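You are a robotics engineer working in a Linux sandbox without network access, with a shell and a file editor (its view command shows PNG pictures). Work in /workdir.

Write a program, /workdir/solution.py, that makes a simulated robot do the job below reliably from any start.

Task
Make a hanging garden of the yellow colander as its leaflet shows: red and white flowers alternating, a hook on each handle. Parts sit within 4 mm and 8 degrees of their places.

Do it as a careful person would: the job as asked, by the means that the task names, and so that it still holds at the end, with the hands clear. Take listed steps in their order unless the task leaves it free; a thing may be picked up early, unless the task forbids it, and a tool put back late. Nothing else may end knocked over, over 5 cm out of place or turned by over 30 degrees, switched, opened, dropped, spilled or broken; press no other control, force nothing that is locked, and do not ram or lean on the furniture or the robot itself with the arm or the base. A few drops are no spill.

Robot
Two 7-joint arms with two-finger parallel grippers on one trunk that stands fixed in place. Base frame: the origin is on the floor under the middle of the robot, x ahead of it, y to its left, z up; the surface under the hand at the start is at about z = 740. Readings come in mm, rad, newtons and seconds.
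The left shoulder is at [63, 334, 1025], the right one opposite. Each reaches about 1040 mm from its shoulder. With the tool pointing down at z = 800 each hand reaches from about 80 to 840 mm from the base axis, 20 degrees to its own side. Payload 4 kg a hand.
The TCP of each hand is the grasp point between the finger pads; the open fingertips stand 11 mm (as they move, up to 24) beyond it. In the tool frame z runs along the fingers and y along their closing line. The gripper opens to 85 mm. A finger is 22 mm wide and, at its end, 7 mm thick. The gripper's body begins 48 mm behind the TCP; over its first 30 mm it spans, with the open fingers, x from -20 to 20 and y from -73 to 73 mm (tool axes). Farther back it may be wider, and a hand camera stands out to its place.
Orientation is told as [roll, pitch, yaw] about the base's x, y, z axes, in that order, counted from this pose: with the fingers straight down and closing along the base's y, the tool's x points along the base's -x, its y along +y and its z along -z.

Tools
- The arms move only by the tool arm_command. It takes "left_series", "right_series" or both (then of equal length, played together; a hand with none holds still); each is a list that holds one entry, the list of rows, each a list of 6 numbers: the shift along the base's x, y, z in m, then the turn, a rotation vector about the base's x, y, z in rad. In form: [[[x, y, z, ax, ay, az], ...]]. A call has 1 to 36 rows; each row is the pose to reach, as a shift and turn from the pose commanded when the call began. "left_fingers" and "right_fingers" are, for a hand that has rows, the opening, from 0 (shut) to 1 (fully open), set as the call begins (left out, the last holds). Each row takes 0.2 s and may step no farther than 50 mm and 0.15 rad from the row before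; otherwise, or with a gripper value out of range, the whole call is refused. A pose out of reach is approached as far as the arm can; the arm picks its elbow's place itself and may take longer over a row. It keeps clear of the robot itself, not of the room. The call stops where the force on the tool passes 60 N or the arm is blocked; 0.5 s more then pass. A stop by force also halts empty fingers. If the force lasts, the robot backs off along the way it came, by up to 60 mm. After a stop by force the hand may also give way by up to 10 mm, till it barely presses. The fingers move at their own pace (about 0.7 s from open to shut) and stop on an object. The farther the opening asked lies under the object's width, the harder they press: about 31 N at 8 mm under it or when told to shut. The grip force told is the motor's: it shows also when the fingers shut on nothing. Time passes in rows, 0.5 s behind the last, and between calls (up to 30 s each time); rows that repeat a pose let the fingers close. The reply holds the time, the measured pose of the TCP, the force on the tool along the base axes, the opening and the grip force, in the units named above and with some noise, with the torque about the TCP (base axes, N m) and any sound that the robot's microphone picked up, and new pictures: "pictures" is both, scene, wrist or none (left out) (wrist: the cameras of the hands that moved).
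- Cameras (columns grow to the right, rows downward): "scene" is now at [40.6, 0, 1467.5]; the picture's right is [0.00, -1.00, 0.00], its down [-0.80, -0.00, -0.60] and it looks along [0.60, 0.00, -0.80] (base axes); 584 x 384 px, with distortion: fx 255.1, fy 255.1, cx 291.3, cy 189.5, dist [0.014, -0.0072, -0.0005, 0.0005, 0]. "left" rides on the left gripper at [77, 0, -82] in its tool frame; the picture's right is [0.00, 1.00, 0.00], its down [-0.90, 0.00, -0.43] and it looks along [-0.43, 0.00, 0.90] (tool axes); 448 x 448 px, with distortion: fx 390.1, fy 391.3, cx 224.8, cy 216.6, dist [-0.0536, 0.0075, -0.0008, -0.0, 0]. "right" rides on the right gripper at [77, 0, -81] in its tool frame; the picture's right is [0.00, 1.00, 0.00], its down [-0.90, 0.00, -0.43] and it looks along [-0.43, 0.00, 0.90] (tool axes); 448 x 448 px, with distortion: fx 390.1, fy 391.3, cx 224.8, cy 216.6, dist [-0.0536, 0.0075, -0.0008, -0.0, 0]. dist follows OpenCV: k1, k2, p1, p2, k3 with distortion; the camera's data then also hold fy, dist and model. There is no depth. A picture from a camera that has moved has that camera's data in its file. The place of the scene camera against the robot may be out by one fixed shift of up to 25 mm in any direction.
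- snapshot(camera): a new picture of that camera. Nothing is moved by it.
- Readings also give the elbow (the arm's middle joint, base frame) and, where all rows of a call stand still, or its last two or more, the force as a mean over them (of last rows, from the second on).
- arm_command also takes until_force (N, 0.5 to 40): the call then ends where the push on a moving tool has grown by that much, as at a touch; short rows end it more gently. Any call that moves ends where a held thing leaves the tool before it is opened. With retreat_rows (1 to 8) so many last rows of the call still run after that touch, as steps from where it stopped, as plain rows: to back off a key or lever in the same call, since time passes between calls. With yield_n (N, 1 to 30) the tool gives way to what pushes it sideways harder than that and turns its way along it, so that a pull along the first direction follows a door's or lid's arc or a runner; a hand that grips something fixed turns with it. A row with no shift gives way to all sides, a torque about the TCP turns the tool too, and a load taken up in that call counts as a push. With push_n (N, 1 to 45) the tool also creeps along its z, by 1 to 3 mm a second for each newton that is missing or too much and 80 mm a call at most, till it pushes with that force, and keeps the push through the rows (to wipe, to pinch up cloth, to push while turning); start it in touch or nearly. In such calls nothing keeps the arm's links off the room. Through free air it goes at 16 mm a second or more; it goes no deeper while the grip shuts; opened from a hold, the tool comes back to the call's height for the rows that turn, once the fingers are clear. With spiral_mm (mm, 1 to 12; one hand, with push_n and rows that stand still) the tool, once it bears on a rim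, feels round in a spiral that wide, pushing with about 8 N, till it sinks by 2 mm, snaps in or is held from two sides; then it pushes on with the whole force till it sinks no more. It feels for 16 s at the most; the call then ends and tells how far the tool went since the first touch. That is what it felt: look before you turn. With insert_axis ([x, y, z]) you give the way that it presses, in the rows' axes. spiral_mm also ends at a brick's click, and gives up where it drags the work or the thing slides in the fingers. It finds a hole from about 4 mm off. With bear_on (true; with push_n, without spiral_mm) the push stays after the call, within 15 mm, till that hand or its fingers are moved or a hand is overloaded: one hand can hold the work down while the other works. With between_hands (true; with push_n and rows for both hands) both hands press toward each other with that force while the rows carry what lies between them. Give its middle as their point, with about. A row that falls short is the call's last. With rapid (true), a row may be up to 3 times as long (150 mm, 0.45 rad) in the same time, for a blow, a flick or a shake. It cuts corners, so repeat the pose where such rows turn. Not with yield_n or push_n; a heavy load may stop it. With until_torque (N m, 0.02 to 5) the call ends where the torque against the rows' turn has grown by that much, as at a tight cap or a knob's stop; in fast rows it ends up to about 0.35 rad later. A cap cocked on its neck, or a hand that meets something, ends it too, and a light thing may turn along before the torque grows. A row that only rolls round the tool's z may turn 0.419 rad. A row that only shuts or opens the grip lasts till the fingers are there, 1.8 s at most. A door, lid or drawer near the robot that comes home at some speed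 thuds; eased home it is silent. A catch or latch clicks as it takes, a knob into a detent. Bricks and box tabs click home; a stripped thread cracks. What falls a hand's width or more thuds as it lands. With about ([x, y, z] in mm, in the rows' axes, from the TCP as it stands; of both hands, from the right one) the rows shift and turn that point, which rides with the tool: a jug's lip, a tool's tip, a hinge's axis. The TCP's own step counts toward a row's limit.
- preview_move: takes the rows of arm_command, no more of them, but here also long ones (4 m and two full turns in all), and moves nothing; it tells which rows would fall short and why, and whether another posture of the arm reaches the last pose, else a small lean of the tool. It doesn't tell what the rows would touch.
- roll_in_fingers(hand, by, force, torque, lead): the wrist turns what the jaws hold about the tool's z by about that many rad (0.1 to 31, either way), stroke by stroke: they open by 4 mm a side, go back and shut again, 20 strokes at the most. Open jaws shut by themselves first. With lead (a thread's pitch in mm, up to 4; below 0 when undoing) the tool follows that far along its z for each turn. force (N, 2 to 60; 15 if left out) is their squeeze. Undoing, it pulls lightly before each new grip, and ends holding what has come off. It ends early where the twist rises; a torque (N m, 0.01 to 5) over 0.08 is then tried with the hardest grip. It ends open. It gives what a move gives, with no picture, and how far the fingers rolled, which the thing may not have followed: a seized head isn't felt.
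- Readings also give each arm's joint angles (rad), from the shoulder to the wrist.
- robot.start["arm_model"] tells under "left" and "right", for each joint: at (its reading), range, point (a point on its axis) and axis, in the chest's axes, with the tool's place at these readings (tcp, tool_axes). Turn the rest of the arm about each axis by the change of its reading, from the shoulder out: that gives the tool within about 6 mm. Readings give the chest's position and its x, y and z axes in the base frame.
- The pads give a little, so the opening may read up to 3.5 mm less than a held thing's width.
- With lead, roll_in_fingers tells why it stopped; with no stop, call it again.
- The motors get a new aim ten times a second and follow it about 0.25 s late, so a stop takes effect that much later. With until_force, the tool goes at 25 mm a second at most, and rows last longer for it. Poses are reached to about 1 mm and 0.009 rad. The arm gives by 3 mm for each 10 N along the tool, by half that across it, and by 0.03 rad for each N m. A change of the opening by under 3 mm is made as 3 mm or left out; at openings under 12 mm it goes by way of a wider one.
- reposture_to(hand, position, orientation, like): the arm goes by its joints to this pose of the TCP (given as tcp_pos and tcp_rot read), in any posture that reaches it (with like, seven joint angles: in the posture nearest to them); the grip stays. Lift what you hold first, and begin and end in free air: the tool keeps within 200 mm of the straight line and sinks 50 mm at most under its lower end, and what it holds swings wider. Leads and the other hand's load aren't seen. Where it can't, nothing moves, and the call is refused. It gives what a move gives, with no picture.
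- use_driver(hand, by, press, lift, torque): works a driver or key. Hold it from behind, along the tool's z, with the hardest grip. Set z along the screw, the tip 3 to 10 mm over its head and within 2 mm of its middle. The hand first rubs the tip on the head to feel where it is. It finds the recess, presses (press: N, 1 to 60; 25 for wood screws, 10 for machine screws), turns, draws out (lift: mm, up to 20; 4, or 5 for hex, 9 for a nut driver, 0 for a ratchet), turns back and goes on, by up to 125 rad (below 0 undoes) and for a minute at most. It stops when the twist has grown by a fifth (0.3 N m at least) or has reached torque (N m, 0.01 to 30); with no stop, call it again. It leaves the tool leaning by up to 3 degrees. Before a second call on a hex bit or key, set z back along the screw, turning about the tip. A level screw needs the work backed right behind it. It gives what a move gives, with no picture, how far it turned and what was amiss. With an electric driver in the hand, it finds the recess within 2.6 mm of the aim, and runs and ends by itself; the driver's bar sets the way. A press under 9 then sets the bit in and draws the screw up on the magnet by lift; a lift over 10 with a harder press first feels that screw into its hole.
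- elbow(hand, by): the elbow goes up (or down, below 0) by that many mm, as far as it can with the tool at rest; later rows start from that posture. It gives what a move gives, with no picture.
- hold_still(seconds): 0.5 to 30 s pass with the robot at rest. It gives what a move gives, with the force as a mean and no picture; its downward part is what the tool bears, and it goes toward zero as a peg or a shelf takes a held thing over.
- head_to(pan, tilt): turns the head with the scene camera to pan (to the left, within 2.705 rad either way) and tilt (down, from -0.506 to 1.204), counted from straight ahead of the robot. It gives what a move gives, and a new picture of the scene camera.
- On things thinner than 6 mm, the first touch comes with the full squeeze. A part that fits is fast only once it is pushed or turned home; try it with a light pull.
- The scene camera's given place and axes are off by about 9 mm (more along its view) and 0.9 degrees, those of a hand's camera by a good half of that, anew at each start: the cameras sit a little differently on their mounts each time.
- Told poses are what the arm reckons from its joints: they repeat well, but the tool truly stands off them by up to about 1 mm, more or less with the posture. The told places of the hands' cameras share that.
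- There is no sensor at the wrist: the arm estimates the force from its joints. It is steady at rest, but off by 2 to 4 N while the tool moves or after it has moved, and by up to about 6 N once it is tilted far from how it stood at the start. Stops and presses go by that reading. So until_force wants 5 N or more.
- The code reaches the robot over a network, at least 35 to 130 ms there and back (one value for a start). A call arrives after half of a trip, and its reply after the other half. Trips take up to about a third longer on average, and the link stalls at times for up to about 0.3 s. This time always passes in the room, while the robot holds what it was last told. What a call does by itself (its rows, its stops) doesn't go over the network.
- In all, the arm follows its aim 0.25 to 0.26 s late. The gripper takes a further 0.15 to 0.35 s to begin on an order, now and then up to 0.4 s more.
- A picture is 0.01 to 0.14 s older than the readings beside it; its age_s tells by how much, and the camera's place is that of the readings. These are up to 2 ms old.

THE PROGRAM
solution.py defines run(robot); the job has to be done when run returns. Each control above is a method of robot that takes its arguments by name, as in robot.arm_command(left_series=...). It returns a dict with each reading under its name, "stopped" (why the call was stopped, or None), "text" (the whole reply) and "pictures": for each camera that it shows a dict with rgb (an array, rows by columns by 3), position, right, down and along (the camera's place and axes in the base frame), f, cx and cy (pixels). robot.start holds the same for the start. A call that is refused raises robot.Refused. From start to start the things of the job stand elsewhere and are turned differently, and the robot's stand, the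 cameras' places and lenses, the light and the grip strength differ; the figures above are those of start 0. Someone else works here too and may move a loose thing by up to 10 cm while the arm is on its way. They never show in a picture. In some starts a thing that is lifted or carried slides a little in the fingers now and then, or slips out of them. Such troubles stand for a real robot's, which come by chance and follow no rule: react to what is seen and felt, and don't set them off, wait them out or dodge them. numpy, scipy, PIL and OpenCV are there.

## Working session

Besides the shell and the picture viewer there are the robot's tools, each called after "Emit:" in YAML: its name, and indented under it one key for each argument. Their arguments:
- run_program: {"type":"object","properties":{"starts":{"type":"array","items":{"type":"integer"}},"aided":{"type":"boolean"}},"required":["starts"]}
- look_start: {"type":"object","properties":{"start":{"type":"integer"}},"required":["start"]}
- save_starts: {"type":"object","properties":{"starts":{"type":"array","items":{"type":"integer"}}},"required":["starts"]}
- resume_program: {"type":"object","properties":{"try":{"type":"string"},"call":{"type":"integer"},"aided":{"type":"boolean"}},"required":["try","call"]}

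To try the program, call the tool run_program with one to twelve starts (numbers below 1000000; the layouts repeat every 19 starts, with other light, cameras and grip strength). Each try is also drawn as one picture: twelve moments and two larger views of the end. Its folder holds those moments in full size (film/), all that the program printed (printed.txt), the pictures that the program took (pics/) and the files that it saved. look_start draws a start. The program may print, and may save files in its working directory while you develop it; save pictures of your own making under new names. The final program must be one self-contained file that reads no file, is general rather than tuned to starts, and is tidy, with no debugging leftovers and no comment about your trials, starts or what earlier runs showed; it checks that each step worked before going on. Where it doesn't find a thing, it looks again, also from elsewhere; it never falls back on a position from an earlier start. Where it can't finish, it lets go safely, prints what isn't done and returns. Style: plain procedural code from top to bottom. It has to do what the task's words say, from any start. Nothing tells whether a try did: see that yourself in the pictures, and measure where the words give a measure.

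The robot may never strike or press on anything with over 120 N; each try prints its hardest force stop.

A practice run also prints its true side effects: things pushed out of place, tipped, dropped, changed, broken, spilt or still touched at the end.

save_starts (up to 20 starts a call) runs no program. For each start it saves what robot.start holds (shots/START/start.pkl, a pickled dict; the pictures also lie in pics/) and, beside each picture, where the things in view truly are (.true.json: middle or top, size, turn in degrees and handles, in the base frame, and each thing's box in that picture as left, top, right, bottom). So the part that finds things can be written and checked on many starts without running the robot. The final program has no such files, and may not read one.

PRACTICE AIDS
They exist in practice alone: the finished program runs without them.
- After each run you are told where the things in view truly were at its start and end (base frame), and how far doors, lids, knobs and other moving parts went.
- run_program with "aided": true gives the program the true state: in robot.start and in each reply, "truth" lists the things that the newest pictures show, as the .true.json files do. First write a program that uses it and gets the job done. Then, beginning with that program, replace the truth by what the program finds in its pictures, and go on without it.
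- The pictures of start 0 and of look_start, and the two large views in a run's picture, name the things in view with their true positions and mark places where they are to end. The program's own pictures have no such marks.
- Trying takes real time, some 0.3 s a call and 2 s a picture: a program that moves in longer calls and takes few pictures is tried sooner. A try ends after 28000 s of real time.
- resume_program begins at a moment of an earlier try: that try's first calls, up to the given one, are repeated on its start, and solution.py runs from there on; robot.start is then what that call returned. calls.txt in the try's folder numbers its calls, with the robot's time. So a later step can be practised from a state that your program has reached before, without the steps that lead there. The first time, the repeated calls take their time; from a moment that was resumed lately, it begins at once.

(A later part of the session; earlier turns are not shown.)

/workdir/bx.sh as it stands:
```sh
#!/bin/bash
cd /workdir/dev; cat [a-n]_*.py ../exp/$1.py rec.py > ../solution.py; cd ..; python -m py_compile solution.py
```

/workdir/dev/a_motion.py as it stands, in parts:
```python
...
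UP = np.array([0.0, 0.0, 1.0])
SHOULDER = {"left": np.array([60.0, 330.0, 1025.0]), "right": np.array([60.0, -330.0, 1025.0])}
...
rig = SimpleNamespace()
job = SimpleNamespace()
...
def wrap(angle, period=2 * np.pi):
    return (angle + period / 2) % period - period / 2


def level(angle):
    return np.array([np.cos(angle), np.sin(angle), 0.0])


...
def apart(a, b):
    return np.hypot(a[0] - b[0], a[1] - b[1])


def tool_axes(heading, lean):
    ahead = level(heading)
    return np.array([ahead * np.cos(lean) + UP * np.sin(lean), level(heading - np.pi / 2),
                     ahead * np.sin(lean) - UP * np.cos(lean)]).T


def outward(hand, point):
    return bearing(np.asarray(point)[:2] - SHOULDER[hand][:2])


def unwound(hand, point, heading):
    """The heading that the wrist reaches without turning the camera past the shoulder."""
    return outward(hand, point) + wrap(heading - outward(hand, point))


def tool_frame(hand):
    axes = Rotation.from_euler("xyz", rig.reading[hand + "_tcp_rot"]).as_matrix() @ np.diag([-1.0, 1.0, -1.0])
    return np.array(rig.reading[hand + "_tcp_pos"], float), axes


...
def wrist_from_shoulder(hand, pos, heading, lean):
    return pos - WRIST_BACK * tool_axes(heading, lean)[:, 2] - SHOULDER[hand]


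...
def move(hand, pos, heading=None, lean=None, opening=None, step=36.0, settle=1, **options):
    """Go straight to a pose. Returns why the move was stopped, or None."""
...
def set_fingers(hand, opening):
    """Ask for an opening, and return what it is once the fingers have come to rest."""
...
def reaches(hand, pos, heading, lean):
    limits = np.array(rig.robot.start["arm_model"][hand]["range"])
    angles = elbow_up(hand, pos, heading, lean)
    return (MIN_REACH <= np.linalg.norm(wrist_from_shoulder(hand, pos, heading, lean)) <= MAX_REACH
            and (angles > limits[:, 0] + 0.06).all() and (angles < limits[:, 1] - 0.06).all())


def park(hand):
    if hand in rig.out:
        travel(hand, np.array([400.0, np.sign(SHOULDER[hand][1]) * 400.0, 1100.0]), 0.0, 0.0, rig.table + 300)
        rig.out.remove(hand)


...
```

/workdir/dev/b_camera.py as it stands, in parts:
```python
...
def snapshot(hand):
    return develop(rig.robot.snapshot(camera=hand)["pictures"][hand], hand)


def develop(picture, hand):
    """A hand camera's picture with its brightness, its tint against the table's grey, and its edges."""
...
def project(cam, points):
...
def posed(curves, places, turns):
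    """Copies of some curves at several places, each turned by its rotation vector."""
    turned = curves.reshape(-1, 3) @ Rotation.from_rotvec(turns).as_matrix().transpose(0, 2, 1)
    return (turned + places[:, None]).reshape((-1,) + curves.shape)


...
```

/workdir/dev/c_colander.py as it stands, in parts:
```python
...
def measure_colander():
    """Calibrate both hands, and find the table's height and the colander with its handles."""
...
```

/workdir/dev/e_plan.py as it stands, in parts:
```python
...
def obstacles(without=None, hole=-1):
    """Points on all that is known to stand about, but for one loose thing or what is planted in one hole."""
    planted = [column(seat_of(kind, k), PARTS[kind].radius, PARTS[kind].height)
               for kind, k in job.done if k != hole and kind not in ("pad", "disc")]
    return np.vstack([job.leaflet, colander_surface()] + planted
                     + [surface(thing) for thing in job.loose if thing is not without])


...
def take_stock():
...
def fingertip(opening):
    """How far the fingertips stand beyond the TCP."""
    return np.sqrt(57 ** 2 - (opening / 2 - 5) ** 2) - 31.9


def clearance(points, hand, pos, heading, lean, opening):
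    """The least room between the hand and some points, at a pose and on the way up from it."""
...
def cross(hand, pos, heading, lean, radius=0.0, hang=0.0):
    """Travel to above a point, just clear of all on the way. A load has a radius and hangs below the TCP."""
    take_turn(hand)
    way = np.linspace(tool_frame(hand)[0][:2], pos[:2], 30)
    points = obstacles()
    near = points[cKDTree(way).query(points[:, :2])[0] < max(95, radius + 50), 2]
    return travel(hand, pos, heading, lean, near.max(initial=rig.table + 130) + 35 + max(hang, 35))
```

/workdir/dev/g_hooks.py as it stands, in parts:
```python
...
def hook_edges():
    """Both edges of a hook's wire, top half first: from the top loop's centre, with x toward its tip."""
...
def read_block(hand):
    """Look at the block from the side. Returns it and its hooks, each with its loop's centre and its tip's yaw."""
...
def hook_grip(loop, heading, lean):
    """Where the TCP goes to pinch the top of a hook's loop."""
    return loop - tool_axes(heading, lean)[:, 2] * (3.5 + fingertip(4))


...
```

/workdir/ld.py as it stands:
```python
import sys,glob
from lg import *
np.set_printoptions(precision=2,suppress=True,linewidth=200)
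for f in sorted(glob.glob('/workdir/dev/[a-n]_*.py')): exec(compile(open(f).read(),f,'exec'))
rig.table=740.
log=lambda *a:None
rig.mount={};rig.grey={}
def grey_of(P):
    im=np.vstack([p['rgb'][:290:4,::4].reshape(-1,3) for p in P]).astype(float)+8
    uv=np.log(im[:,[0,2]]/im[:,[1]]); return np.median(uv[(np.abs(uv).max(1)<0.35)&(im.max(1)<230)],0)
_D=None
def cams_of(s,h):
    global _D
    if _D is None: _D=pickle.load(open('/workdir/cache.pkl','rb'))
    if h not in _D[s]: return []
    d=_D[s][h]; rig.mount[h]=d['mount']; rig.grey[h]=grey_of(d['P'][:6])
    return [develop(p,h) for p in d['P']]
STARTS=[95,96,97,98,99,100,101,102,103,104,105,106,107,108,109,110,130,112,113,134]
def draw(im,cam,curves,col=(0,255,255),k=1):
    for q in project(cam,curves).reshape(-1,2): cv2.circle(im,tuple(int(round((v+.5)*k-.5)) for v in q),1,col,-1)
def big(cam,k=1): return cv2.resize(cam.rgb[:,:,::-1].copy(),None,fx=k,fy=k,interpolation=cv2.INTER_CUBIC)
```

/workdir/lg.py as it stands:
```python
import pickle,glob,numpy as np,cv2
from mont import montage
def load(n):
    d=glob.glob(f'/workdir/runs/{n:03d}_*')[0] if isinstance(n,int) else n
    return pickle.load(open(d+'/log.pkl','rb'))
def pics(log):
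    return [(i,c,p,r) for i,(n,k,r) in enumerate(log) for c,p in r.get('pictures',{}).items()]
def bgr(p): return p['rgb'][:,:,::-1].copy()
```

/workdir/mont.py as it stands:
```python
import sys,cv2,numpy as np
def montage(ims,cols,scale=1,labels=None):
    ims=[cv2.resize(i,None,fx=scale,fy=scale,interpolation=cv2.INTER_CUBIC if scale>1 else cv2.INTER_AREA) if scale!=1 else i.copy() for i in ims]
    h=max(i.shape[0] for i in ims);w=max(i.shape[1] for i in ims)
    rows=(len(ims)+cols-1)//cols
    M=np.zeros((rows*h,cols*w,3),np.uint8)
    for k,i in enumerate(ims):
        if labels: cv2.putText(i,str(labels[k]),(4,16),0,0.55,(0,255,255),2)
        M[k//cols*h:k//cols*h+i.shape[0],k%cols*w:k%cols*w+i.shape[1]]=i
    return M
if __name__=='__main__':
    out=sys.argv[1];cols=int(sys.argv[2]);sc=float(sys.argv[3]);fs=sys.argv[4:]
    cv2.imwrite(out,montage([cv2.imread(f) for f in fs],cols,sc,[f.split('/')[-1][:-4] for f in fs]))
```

```bash
cd /workdir; for s in 6 8 14 17; do echo == $s; grep -E "drop|STOP|REFUSED|lift" runs/018_start$s/log.txt | sed 's/stopped in row.*hand): //; s/; the commanded.*//'| cut -c1-150; grep -E " grip" runs/018_start$s/log.txt | awk '{printf "%s/%s ",$3,$4}'; echo; done; grep -A1 "held" runs/018_start6/log.txt | grep "held T" | cut -c1-80 | head -5; tail -3 runs/018_start14/calls.txt | cut -c1-400
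```

```text
== 6
107 drop cup 163.21 [-52.8 76.3 22.7] -177.00 85 (50.00, 48.00, 80.00) (724.00, 799.00)
136 drop stopper 105.43 [-2.4 -137.0 17.7] -154.00 0 (46.00, 46.00, 33.00) (740.00, 773.00)
165 drop pad 70.45 [4.3 3.9 10.7] 43.00 0 (54.00, 54.00, 20.00) (740.00, 760.00)
194 drop pot 136.46 [32.9 -13.1 23.7] -100.00 76 (56.00, 53.00, 54.00) (723.00, 803.00)
225 drop pot 189.65 [-42.3 11.5 24.7] 45.00 75 (56.00, 53.00, 54.00) (724.00, 803.00)
254 drop pot 86.42 [30.8 -25.8 23.7] -8.00 76 (56.00, 53.00, 54.00) (723.00, 803.00)
282 drop red 183.05 [-79.8 33.0 22.7] 51.00 79 (48.00, 48.00, 96.00) (720.00, 804.00)
311 drop red 133.71 [85.7 -6.0 22.7] 95.00 79 (48.00, 48.00, 96.00) (722.00, 803.00)
329 STOP arm_command the held thing left the tool
339 drop white 70.40 [128.2 -65.3 22.7] -157.00 79 (48.00, 48.00, 96.00) (720.00, 805.00)
368 drop white 128.98 [285.9 -234.4 22.7] -157.00 79 (48.00, 48.00, 96.00) (720.00, 805.00)
396 drop hook 70.12 [1.0 1.5 30.7] -78.00 5 (24.00, 4.00, 54.00) (743.00, 798.00)
419 drop hook 45.94 [-11.6 65.3 30.7] -78.00 5 (24.00, 4.00, 54.00) (743.00, 798.00)
47.60/31.30 15.60/19.50 42.80/4.40 55.80/27.70 54.70/31.50 53.70/31.50 43.50/1.50 43.90/1.70 45.20/1.20 44.50/1.20 
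== 8
107 drop cup 78.66 [78.4 8.1 22.3] 36.00 85 (50.00, 48.00, 80.00) (727.00, 796.00)
135 drop stopper 159.79 [30.4 -167.8 15.3] 174.00 130 (46.00, 46.00, 33.00) (723.00, 787.00)
154 STOP arm_command the held thing left the tool
166 drop pad 139.45 [-3.0 6.8 10.3] -11.00 0 (54.00, 54.00, 20.00) (740.00, 760.00)
196 drop pot 159.26 [-85.1 104.4 23.3] 98.00 76 (56.00, 53.00, 54.00) (723.00, 803.00)
224 drop pot 82.82 [-49.8 -79.5 23.3] 24.00 76 (56.00, 53.00, 54.00) (719.00, 806.00)
252 drop pot 137.46 [92.0 -63.5 27.3] -72.00 180 (56.00, 53.00, 54.00) (740.00, 794.00)
280 drop red 155.41 [-40.1 -105.0 22.3] 151.00 79 (48.00, 48.00, 96.00) (720.00, 805.00)
309 drop red 98.34 [0.6 -2.6 48.3] 74.00 0 (48.00, 48.00, 96.00) (740.00, 836.00)
337 drop white 105.95 [38.5 41.2 22.3] 141.00 79 (48.00, 48.00, 96.00) (720.00, 804.00)
365 drop white 83.09 [157.6 -251.5 22.3] 101.00 79 (48.00, 48.00, 96.00) (721.00, 804.00)
395 drop hook 90.05 [3.3 9.1 24.3] -96.00 53 (24.00, 4.00, 54.00) (738.00, 790.00)
419 drop hook 66.39 [17.2 72.6 24.3] -96.00 53 (24.00, 4.00, 54.00) (738.00, 790.00)
49.60/33.90 15.70/21.90 42.30/3.40 56.00/29.10 55.70/29.40 54.30/32.80 44.00/1.60 43.10/1.00 44.50/0.70 43.70/1.40 
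== 14
107 drop cup 159.83 [-29.6 -61.9 22.8] 171.00 85 (50.00, 48.00, 80.00) (724.00, 799.00)
135 drop stopper 146.17 [-4.5 9.8 17.8] 52.00 0 (46.00, 46.00, 33.00) (740.00, 773.00)
163 drop pad 152.24 [-0.4 3.3 10.8] -71.00 0 (54.00, 54.00, 20.00) (740.00, 760.00)
194 drop pot 141.70 [21.6 -4.6 23.8] -98.00 76 (56.00, 53.00, 54.00) (731.00, 795.00)
222 drop pot 153.99 [11.7 -175.5 23.8] -133.00 76 (56.00, 53.00, 54.00) (723.00, 803.00)
223 STOP reposture_to stopped (right hand): the arm was blocked (forearm on something outside)
48.00/28.40 15.60/24.90 42.40/3.90 55.60/30.10 53.50/35.60 
== 17
108 drop cup 155.61 [-22.2 -61.1 23.0] 5.00 85 (50.00, 48.00, 80.00) (724.00, 799.00)
136 drop stopper 174.54 [82.5 120.9 18.0] -40.00 0 (46.00, 46.00, 33.00) (740.00, 773.00)
175 drop pot 81.85 [-70.7 -3.0 24.0] -160.00 76 (56.00, 53.00, 54.00) (731.00, 795.00)
205 drop pot 106.09 [33.9 42.5 24.0] -98.00 76 (56.00, 53.00, 54.00) (719.00, 806.00)
233 drop pot 191.79 [-67.4 50.4 24.0] -98.00 76 (56.00, 53.00, 54.00) (719.00, 806.00)
262 drop red 158.25 [114.1 -31.4 23.0] -114.00 79 (48.00, 48.00, 96.00) (719.00, 804.00)
281 STOP arm_command the held thing left the tool
291 drop red 127.02 [65.1 18.9 22.0] -85.00 79 (48.00, 48.00, 96.00) (719.00, 804.00)
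320 drop white 132.93 [39.2 90.1 23.0] 126.00 79 (48.00, 48.00, 96.00) (729.00, 796.00)
348 drop white 143.90 [241.8 168.7 23.0] 126.00 79 (48.00, 48.00, 96.00) (729.00, 796.00)
375 drop hook 52.35 [0.4 10.7 25.0] -106.00 53 (24.00, 4.00, 54.00) (738.00, 790.00)
397 drop hook 117.33 [12.7 74.5 25.0] -106.00 53 (24.00, 4.00, 54.00) (738.00, 790.00)
50.00/42.30 15.60/31.40 55.20/42.10 54.80/37.70 54.00/33.40 44.40/1.10 44.80/0.80 44.40/0.50 44.80/0.90 
102 held T[3.5 -1.9 -85.7] yaw 52 tilt 1 47.60
130 held T[5.2 -2.2 -40.7] yaw -156 tilt 0 15.60
159 held T[6.8 -0.2 -26.9] yaw 51 tilt 0 42.80
189 held T[2.5 -1.9 -63.0] yaw -63 tilt 0 55.80
220 held T[4.8 0.5 -64.0] yaw 89 tilt 1 54.70
221 345.1 s reposture_to
222 345.1 s snapshot
223 348.4 s reposture_to
```

```bash
cd /workdir; cat > fall.py <<'E'
from ld import *
import re,pickle,os
def cam_at(L,S,i):
    r=L[i][2]; h,p=list(r['pictures'].items())[0]
    st=S[i][1]; rig.mount=st['mount']; rig.grey=st['grey']; rig.table=st['table']
    return develop(p,h)
def run_of(d):
    L=load(d); S,J=pickle.load(open(d+'/states.pkl','rb')); return L,S,J
def fallen(ds):
    out=[]
    for d in ds:
        L,S,J=run_of(d)
        for l in open(d+'/log.txt'):
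            m=re.match(r'(\d+) pic (\S+) \((.*?)\) (\S+) (\S+)',l)
            if m: out.append(SimpleNamespace(d=d[-2:],i=int(m[1]),kind=m[2],c=np.array(m[3].split(','),float),yaw=float(m[4]),tilt=int(m[5]),cam=cam_at(L,S,int(m[1])),truth=L[int(m[1])][2]['truth'],table=rig.table))
    return out
def crop(cam,c,half=65,size=300):
    q=project(cam,c); h=int(390*half/np.linalg.norm(c-cam.at))
    return cv2.resize(cv2.getRectSubPix(big(cam),(2*h,2*h),tuple(map(float,q))),(size,size),interpolation=cv2.INTER_CUBIC)
E
python - <<'E'
from fall import *
F=fallen(sorted(glob.glob('runs/018_*')))
pickle.dump(F,open('fallen.pkl','wb'))
out=[];lab=[];seen=set()
for f in F:
    key=(f.d,f.kind,f.tilt)
    if f.tilt>3 and np.linalg.norm(f.c-f.cam.at)<330 and key not in seen and np.abs(project(f.cam,f.c)-224).max()<120:
        seen.add(key); out.append(crop(f.cam,f.c)); lab.append(f'{f.d} {f.kind} {f.tilt}')
cv2.imwrite('v/a.png',montage(out,5,1,lab)); print(len(out))
E
```

```text
20
```

View /workdir/v/a.png

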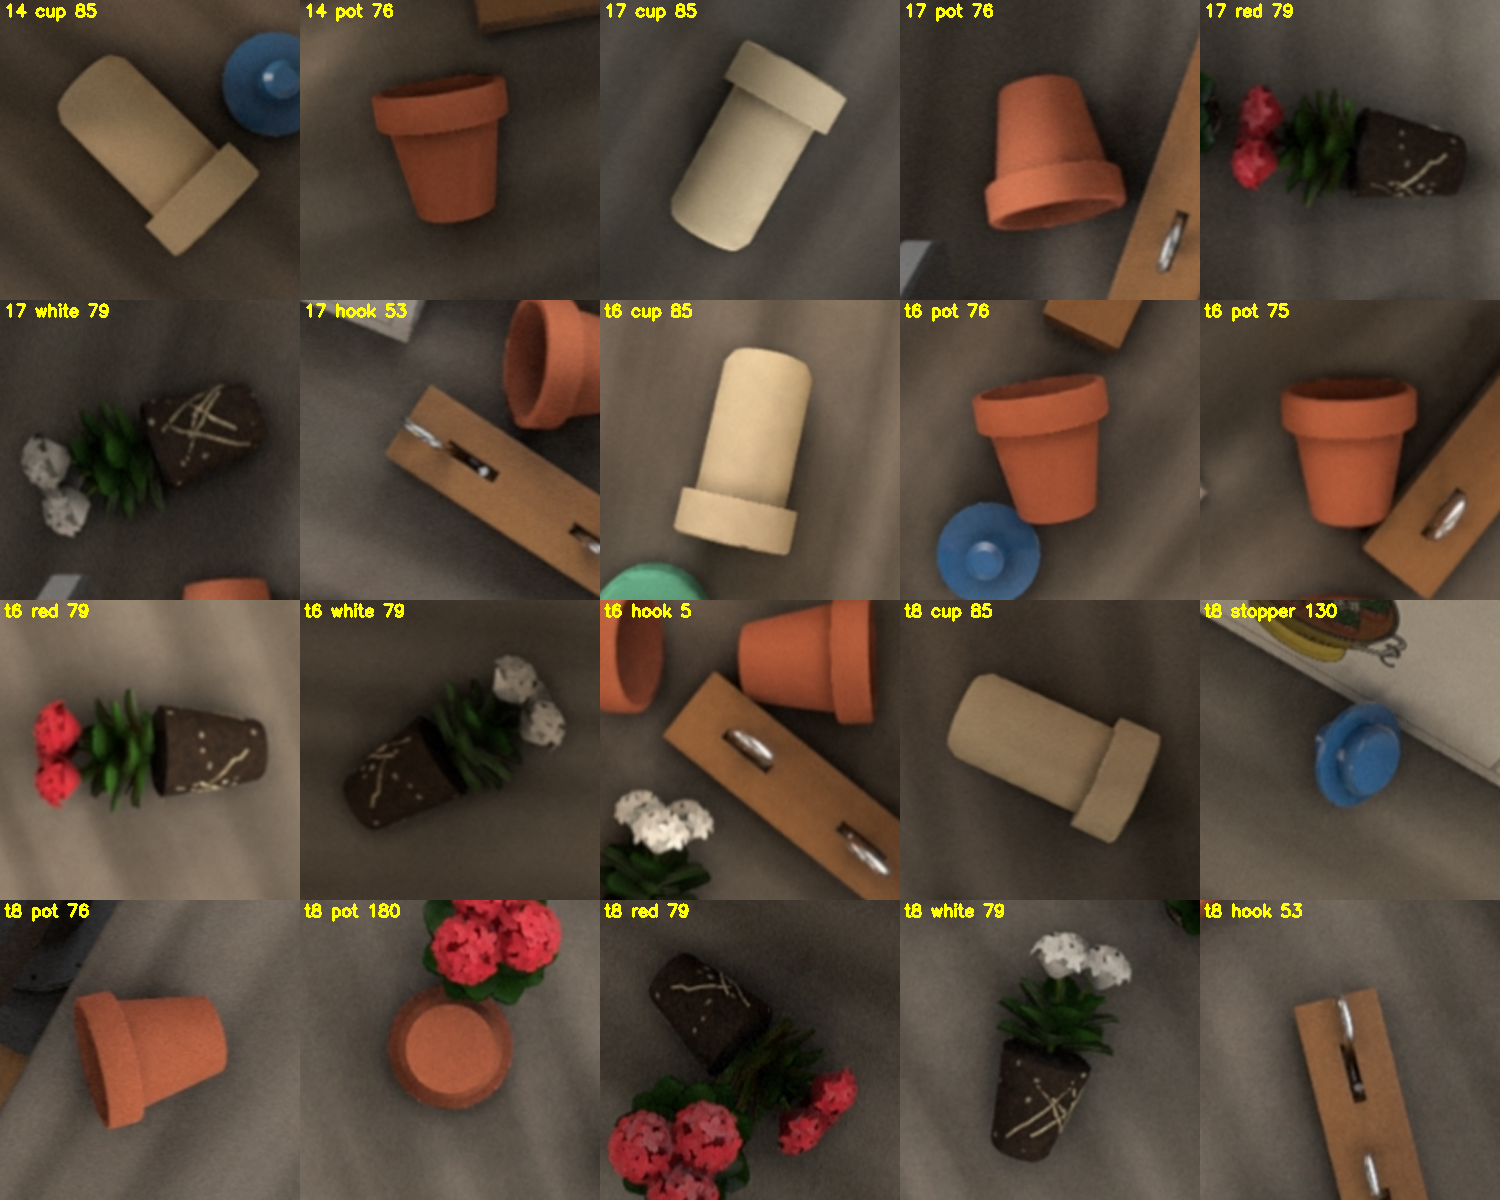

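```bash
cd /workdir; grep -E "slot|colander T" runs/015_start3/log.txt runs/015_start4/log.txt | cut -c1-200; python - <<'E'
from fall import *
for s in (3,4):
    L,S,J=run_of(f'runs/015_start{s}')
    vars(job).update(J); rig.robot=SimpleNamespace(start=L[0][2]); rig.table=J['at'][2]; rig.out=set()
    b=[t for t in job.loose if t.kind=='block'][0]; print(b,job.at,job.yaw,job.wall)
    for al in (32.5,-32.5):
        loop=b.at+al*level(b.yaw)+45*UP
        for hand in SHOULDER:
            print(hand,[round(np.linalg.norm(wrist_from_shoulder(hand,hook_grip(loop,b.yaw,l)+35*UP,b.yaw,l))) for l in (-0.6,-0.45,-0.25,0,0.25,0.45,0.6)])
E
cat > exp/e4.py <<'E'
def run(robot):
    rig.robot, rig.reading, rig.out = robot, robot.start, {"left", "right"}
    rig.table = 740.0
    rig.mount = {hand: np.zeros(6) for hand in SHOULDER}
    rig.grey = {hand: np.zeros(2) for hand in SHOULDER}
    job.loose, job.done, job.skew = [], [], 0.0
    measure_colander(); take_stock()
    hand="right"
    block,hooks=read_block(hand)
    print(block.at,np.degrees(block.yaw),[(t.kind,t.at[:2].round()) for t in job.loose if apart(t.at,block.at)<170])
    heading=unwound(hand,block.at,block.yaw+np.pi/2) ; heading=outward(hand,block.at)+wrap(heading-outward(hand,block.at),np.pi)
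    lean=0.45
    tip=block.at+level(heading)*36+10*UP
    pos=tip-tool_axes(heading,lean)[:,2]*24
    print(reaches(hand,pos,heading,lean),clearance(obstacles(block),hand,pos,heading,lean,0))
    set_fingers(hand,0); cross(hand,pos,heading,lean); print(move(hand,pos+40*UP,heading,lean),move(hand,pos,heading,lean,until_force=8))
    snapshot(hand)
    print(move(hand,pos-level(heading)*35,heading,lean,until_force=12),tool_frame(hand)[0]-pos,rig.reading[hand+"_contact_force"])
    snapshot(hand)
    move(hand,tool_frame(hand)[0]+5*level(heading)+60*UP); set_fingers(hand,85)
    block,hooks=read_block(hand); print(block.at,np.degrees(block.yaw))
    park("left"); park("right")
E
./bx.sh e4
```

```text
runs/015_start3/log.txt:464   colander T[-2.5 -1.1 0.8] yaw -90 tilt 0 90.33
runs/015_start3/log.txt:468   slot (([-0.8 0.7 -0.0], 0.30), ([-0.8 0.3 -0.0], 0.20)) 0.47 T[-0.5 -0.1 -41.2] yaw -98 tilt 3
runs/015_start3/log.txt:468   slot (([-0.0 1.1 -0.0], 0.29), ([-0.2 0.3 -0.0], 0.14)) 0.47 T[9.5 64.2 -41.2] yaw -98 tilt 3
runs/015_start4/log.txt:512   colander T[0.8 -1.9 1.0] yaw -179 tilt 0 1.61
runs/015_start4/log.txt:516   slot (([-0.5 0.2 -0.0], 0.33), ([-0.4 1.0 -0.0], 0.20)) 0.52 T[2.1 -0.6 -41.0] yaw -95 tilt 3
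runs/015_start4/log.txt:516   slot (([-0.8 0.8 -0.0], 0.32), ([-1.3 1.0 -0.0], 0.18)) 0.52 T[7.4 64.2 -41.0] yaw -95 tilt 3
namespace(kind='block', at=array([ 761.47, -239.06,  739.23]), yaw=np.float64(1.4162091354166666), score=np.float64(0.4668806916015353)) [586.54  61.08 739.23] 1.5765464441917654 -593.5
left [817, 834, 859, 897, 938, 971, 995]
right [802, 783, 758, 729, 705, 691, 684]
left [838, 857, 887, 930, 975, 1010, 1036]
right [770, 754, 733, 711, 695, 686, 684]
namespace(kind='block', at=array([ 753.28, -166.8 ,  739.01]), yaw=np.float64(1.4891666666666665), score=np.float64(0.5159641999046705)) [502.22 138.93 739.01] 0.02801264503268837 -530.9835531250001
left [766, 782, 809, 847, 889, 922, 947]
right [813, 792, 766, 735, 709, 693, 684]
left [787, 806, 837, 880, 926, 963, 989]
right [779, 762, 740, 715, 696, 686, 682]
```

Emit:
run_program:
  starts: [16]
  aided: true

```text
start 16: the program ran to its end; ended at 221 s after 108 calls; force stops 0; side effects: none; picture: runs/019_start16/film.png
truly, at the start (base frame, mm): yellow colander middle [506.0, 252.0, 805.0], turned -8.0 degrees; blue cup stopper middle [720.0, 427.0, 756.0], turned -107.0 degrees; cork pot disc middle [546.0, 545.0, 751.0], turned 89.0 degrees; clay watering cup middle [717.0, 258.0, 780.0], turned 64.0 degrees; round drain pad middle [714.0, 350.0, 750.0], turned 95.0 degrees; white flower plug middle [639.0, -340.0, 788.0], turned 14.0 degrees; red flower plug middle [582.0, -97.0, 788.0], turned 0.0 degrees; little clay pot middle [511.0, -178.0, 767.0], turned -139.0 degrees; white flower plug middle [744.0, -388.0, 788.0], turned -175.0 degrees; little clay pot middle [550.0, 6.0, 767.0], turned -78.0 degrees; red flower plug middle [736.0, -193.0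, 788.0], turned 103.0 degrees; little clay pot middle [709.0, -51.0, 767.0], turned -110.0 degrees; large steel hook middle [831.0, -120.0, 770.0], turned -66.0 degrees; little clay pot middle [619.0, -171.0, 767.0], turned 168.0 degrees; red flower plug middle [439.0, -62.0, 788.0], turned -140.0 degrees; little clay pot middle [700.0, 33.0, 767.0], turned 80.0 degrees
truly, at the end (base frame, mm): yellow colander middle [506.0, 252.0, 805.0], turned -8.0 degrees; blue cup stopper middle [720.0, 427.0, 756.0], turned -107.0 degrees; cork pot disc middle [546.0, 545.0, 751.0], turned 89.0 degrees; clay watering cup middle [717.0, 258.0, 780.0], turned 64.0 degrees; round drain pad middle [714.0, 350.0, 750.0], turned 95.0 degrees; white flower plug middle [639.0, -340.0, 788.0], turned 14.0 degrees; red flower plug middle [582.0, -97.0, 788.0], turned 0.0 degrees; little clay pot middle [511.0, -178.0, 767.0], turned -139.0 degrees; white flower plug middle [744.0, -388.0, 788.0], turned -175.0 degrees; little clay pot middle [550.0, 6.0, 767.0], turned -78.0 degrees; red flower plug middle [736.0, -193.0, 788.0], turned 103.0 degrees; little clay pot middle [709.0, -51.0, 767.0], turned -110.0 degrees; large steel hook middle [798.0, -118.0, 764.0], turned -87.0 degrees; little clay pot middle [619.0, -171.0, 767.0], turned 168.0 degrees; red flower plug middle [439.0, -62.0, 788.0], turned -140.0 degrees; little clay pot middle [700.0, 33.0, 767.0], turned 80.0 degrees
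[ 842.61052729 -148.56800673  738.75851179] 113.98710645723273 [('red', array([ 735., -194.])), ('pot', array([707., -52.])), ('block', array([ 843., -149.]))]
True 23.971489
None None
None [-31.86384385 -14.02326327   0.13075775] [0.9, -2.1, -1.1]
Traceback (most recent call last):
  File "solution.py", line 1126, in run
    try: _run(REC)
         ~~~~^^^^^
  File "solution.py", line 1089, in run
    block,hooks=read_block(hand); print(block.at,np.degrees(block.yaw))
                ~~~~~~~~~~^^^^^^
  File "solution.py", line 965, in read_block
    loop = block.at + along * level(block.yaw) + 45 * UP
           ^^^^^^^^
AttributeError: 'NoneType' object has no attribute 'at'
```

```bash
cd /workdir; python - <<'E'
from lg import *
L=load('runs/019_start16'); P=pics(L)[-4:]
cv2.imwrite('v/a.png',montage([bgr(p) for i,c,p,r in P],4,0.85,[i for i,c,p,r in P]))
for i,c,p,r in P: print([t for t in r['truth'] if 'hook' in t['name']])
E
```

```text
[{'name': 'large steel hook', 'centre': [831.0, -120.0, 770.0], 'size': [24.0, 4.0, 54.0], 'yaw': -66.0, 'tilt': 3, 'foot_top_z': [743.0, 797.0]}]
[{'name': 'large steel hook', 'centre': [823.0, -111.0, 764.0], 'size': [24.0, 4.0, 54.0], 'yaw': -72.0, 'tilt': 53, 'foot_top_z': [738.0, 790.0]}]
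[{'name': 'large steel hook', 'centre': [798.0, -118.0, 764.0], 'size': [24.0, 4.0, 54.0], 'yaw': -87.0, 'tilt': 53, 'foot_top_z': [738.0, 790.0]}]
[{'name': 'large steel hook', 'centre': [798.0, -118.0, 764.0], 'size': [24.0, 4.0, 54.0], 'yaw': -87.0, 'tilt': 53, 'foot_top_z': [738.0, 790.0]}]
```

View /workdir/v/a.png

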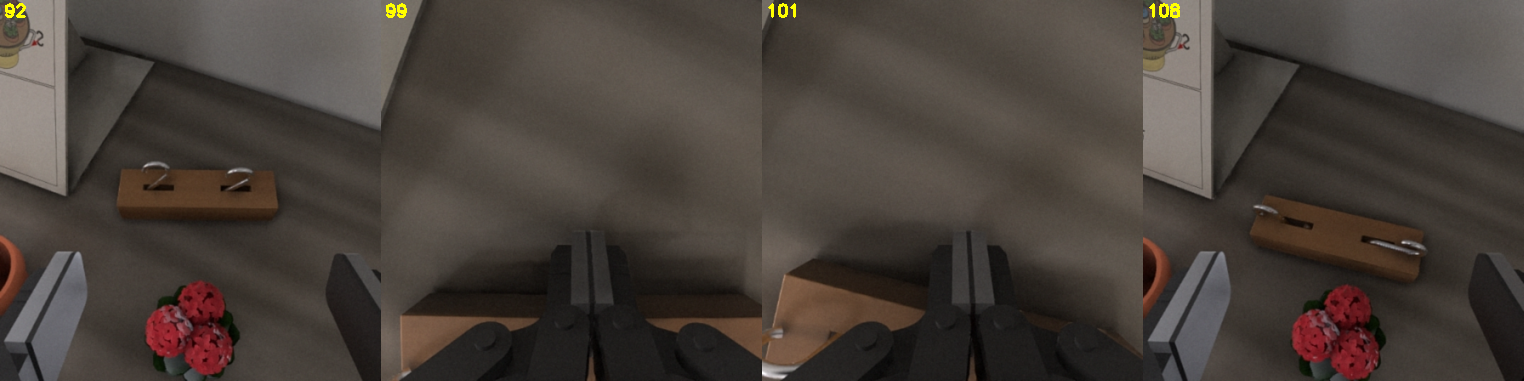

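```bash
cd /workdir; python - <<'E'
from fall import *
out=[];lab=[];H=[]
for s in (1,5,6,7,9,11,12):
    d=f'runs/015_start{s}'; L,S,J=run_of(d)
    for l in open(d+'/log.txt'):
        m=re.match(r'(\d+) hook \S+ .*hand, (\w+)\), \(flip, (\S+)\), \(lean, (\S+)\)',l)
        if m: hand,flip,lean=m[2],float(m[3]),float(m[4])
        m=re.match(r'(\d+)   shown',l)
        if m:
            i=int(m[1]); cam=cam_at(L,S,i); rig.reading=L[i-1][2]
            pos,tool=tool_frame(hand); loop=pos+tool[:,2]*(3.5+fingertip(4))
            H.append((cam,loop,flip,tool))
            im=big(cam,6); c=posed(hook_edges(),loop[None],np.array([flip*UP]))[0]
            draw(im,cam,c,k=6); q=project(cam,loop-15*UP)*6
            out.append(cv2.resize(cv2.getRectSubPix(im,(600,900),tuple(map(float,q))),(260,390),interpolation=cv2.INTER_AREA)); lab.append(f'{s} {lean}')
pickle.dump(H,open('shown.pkl','wb'))
cv2.imwrite('v/a.png',montage(out[:12],6,1,lab)); print(len(out))
cv2.imwrite('v/b.png',big(H[0][0]))
E
```

```text
14
```

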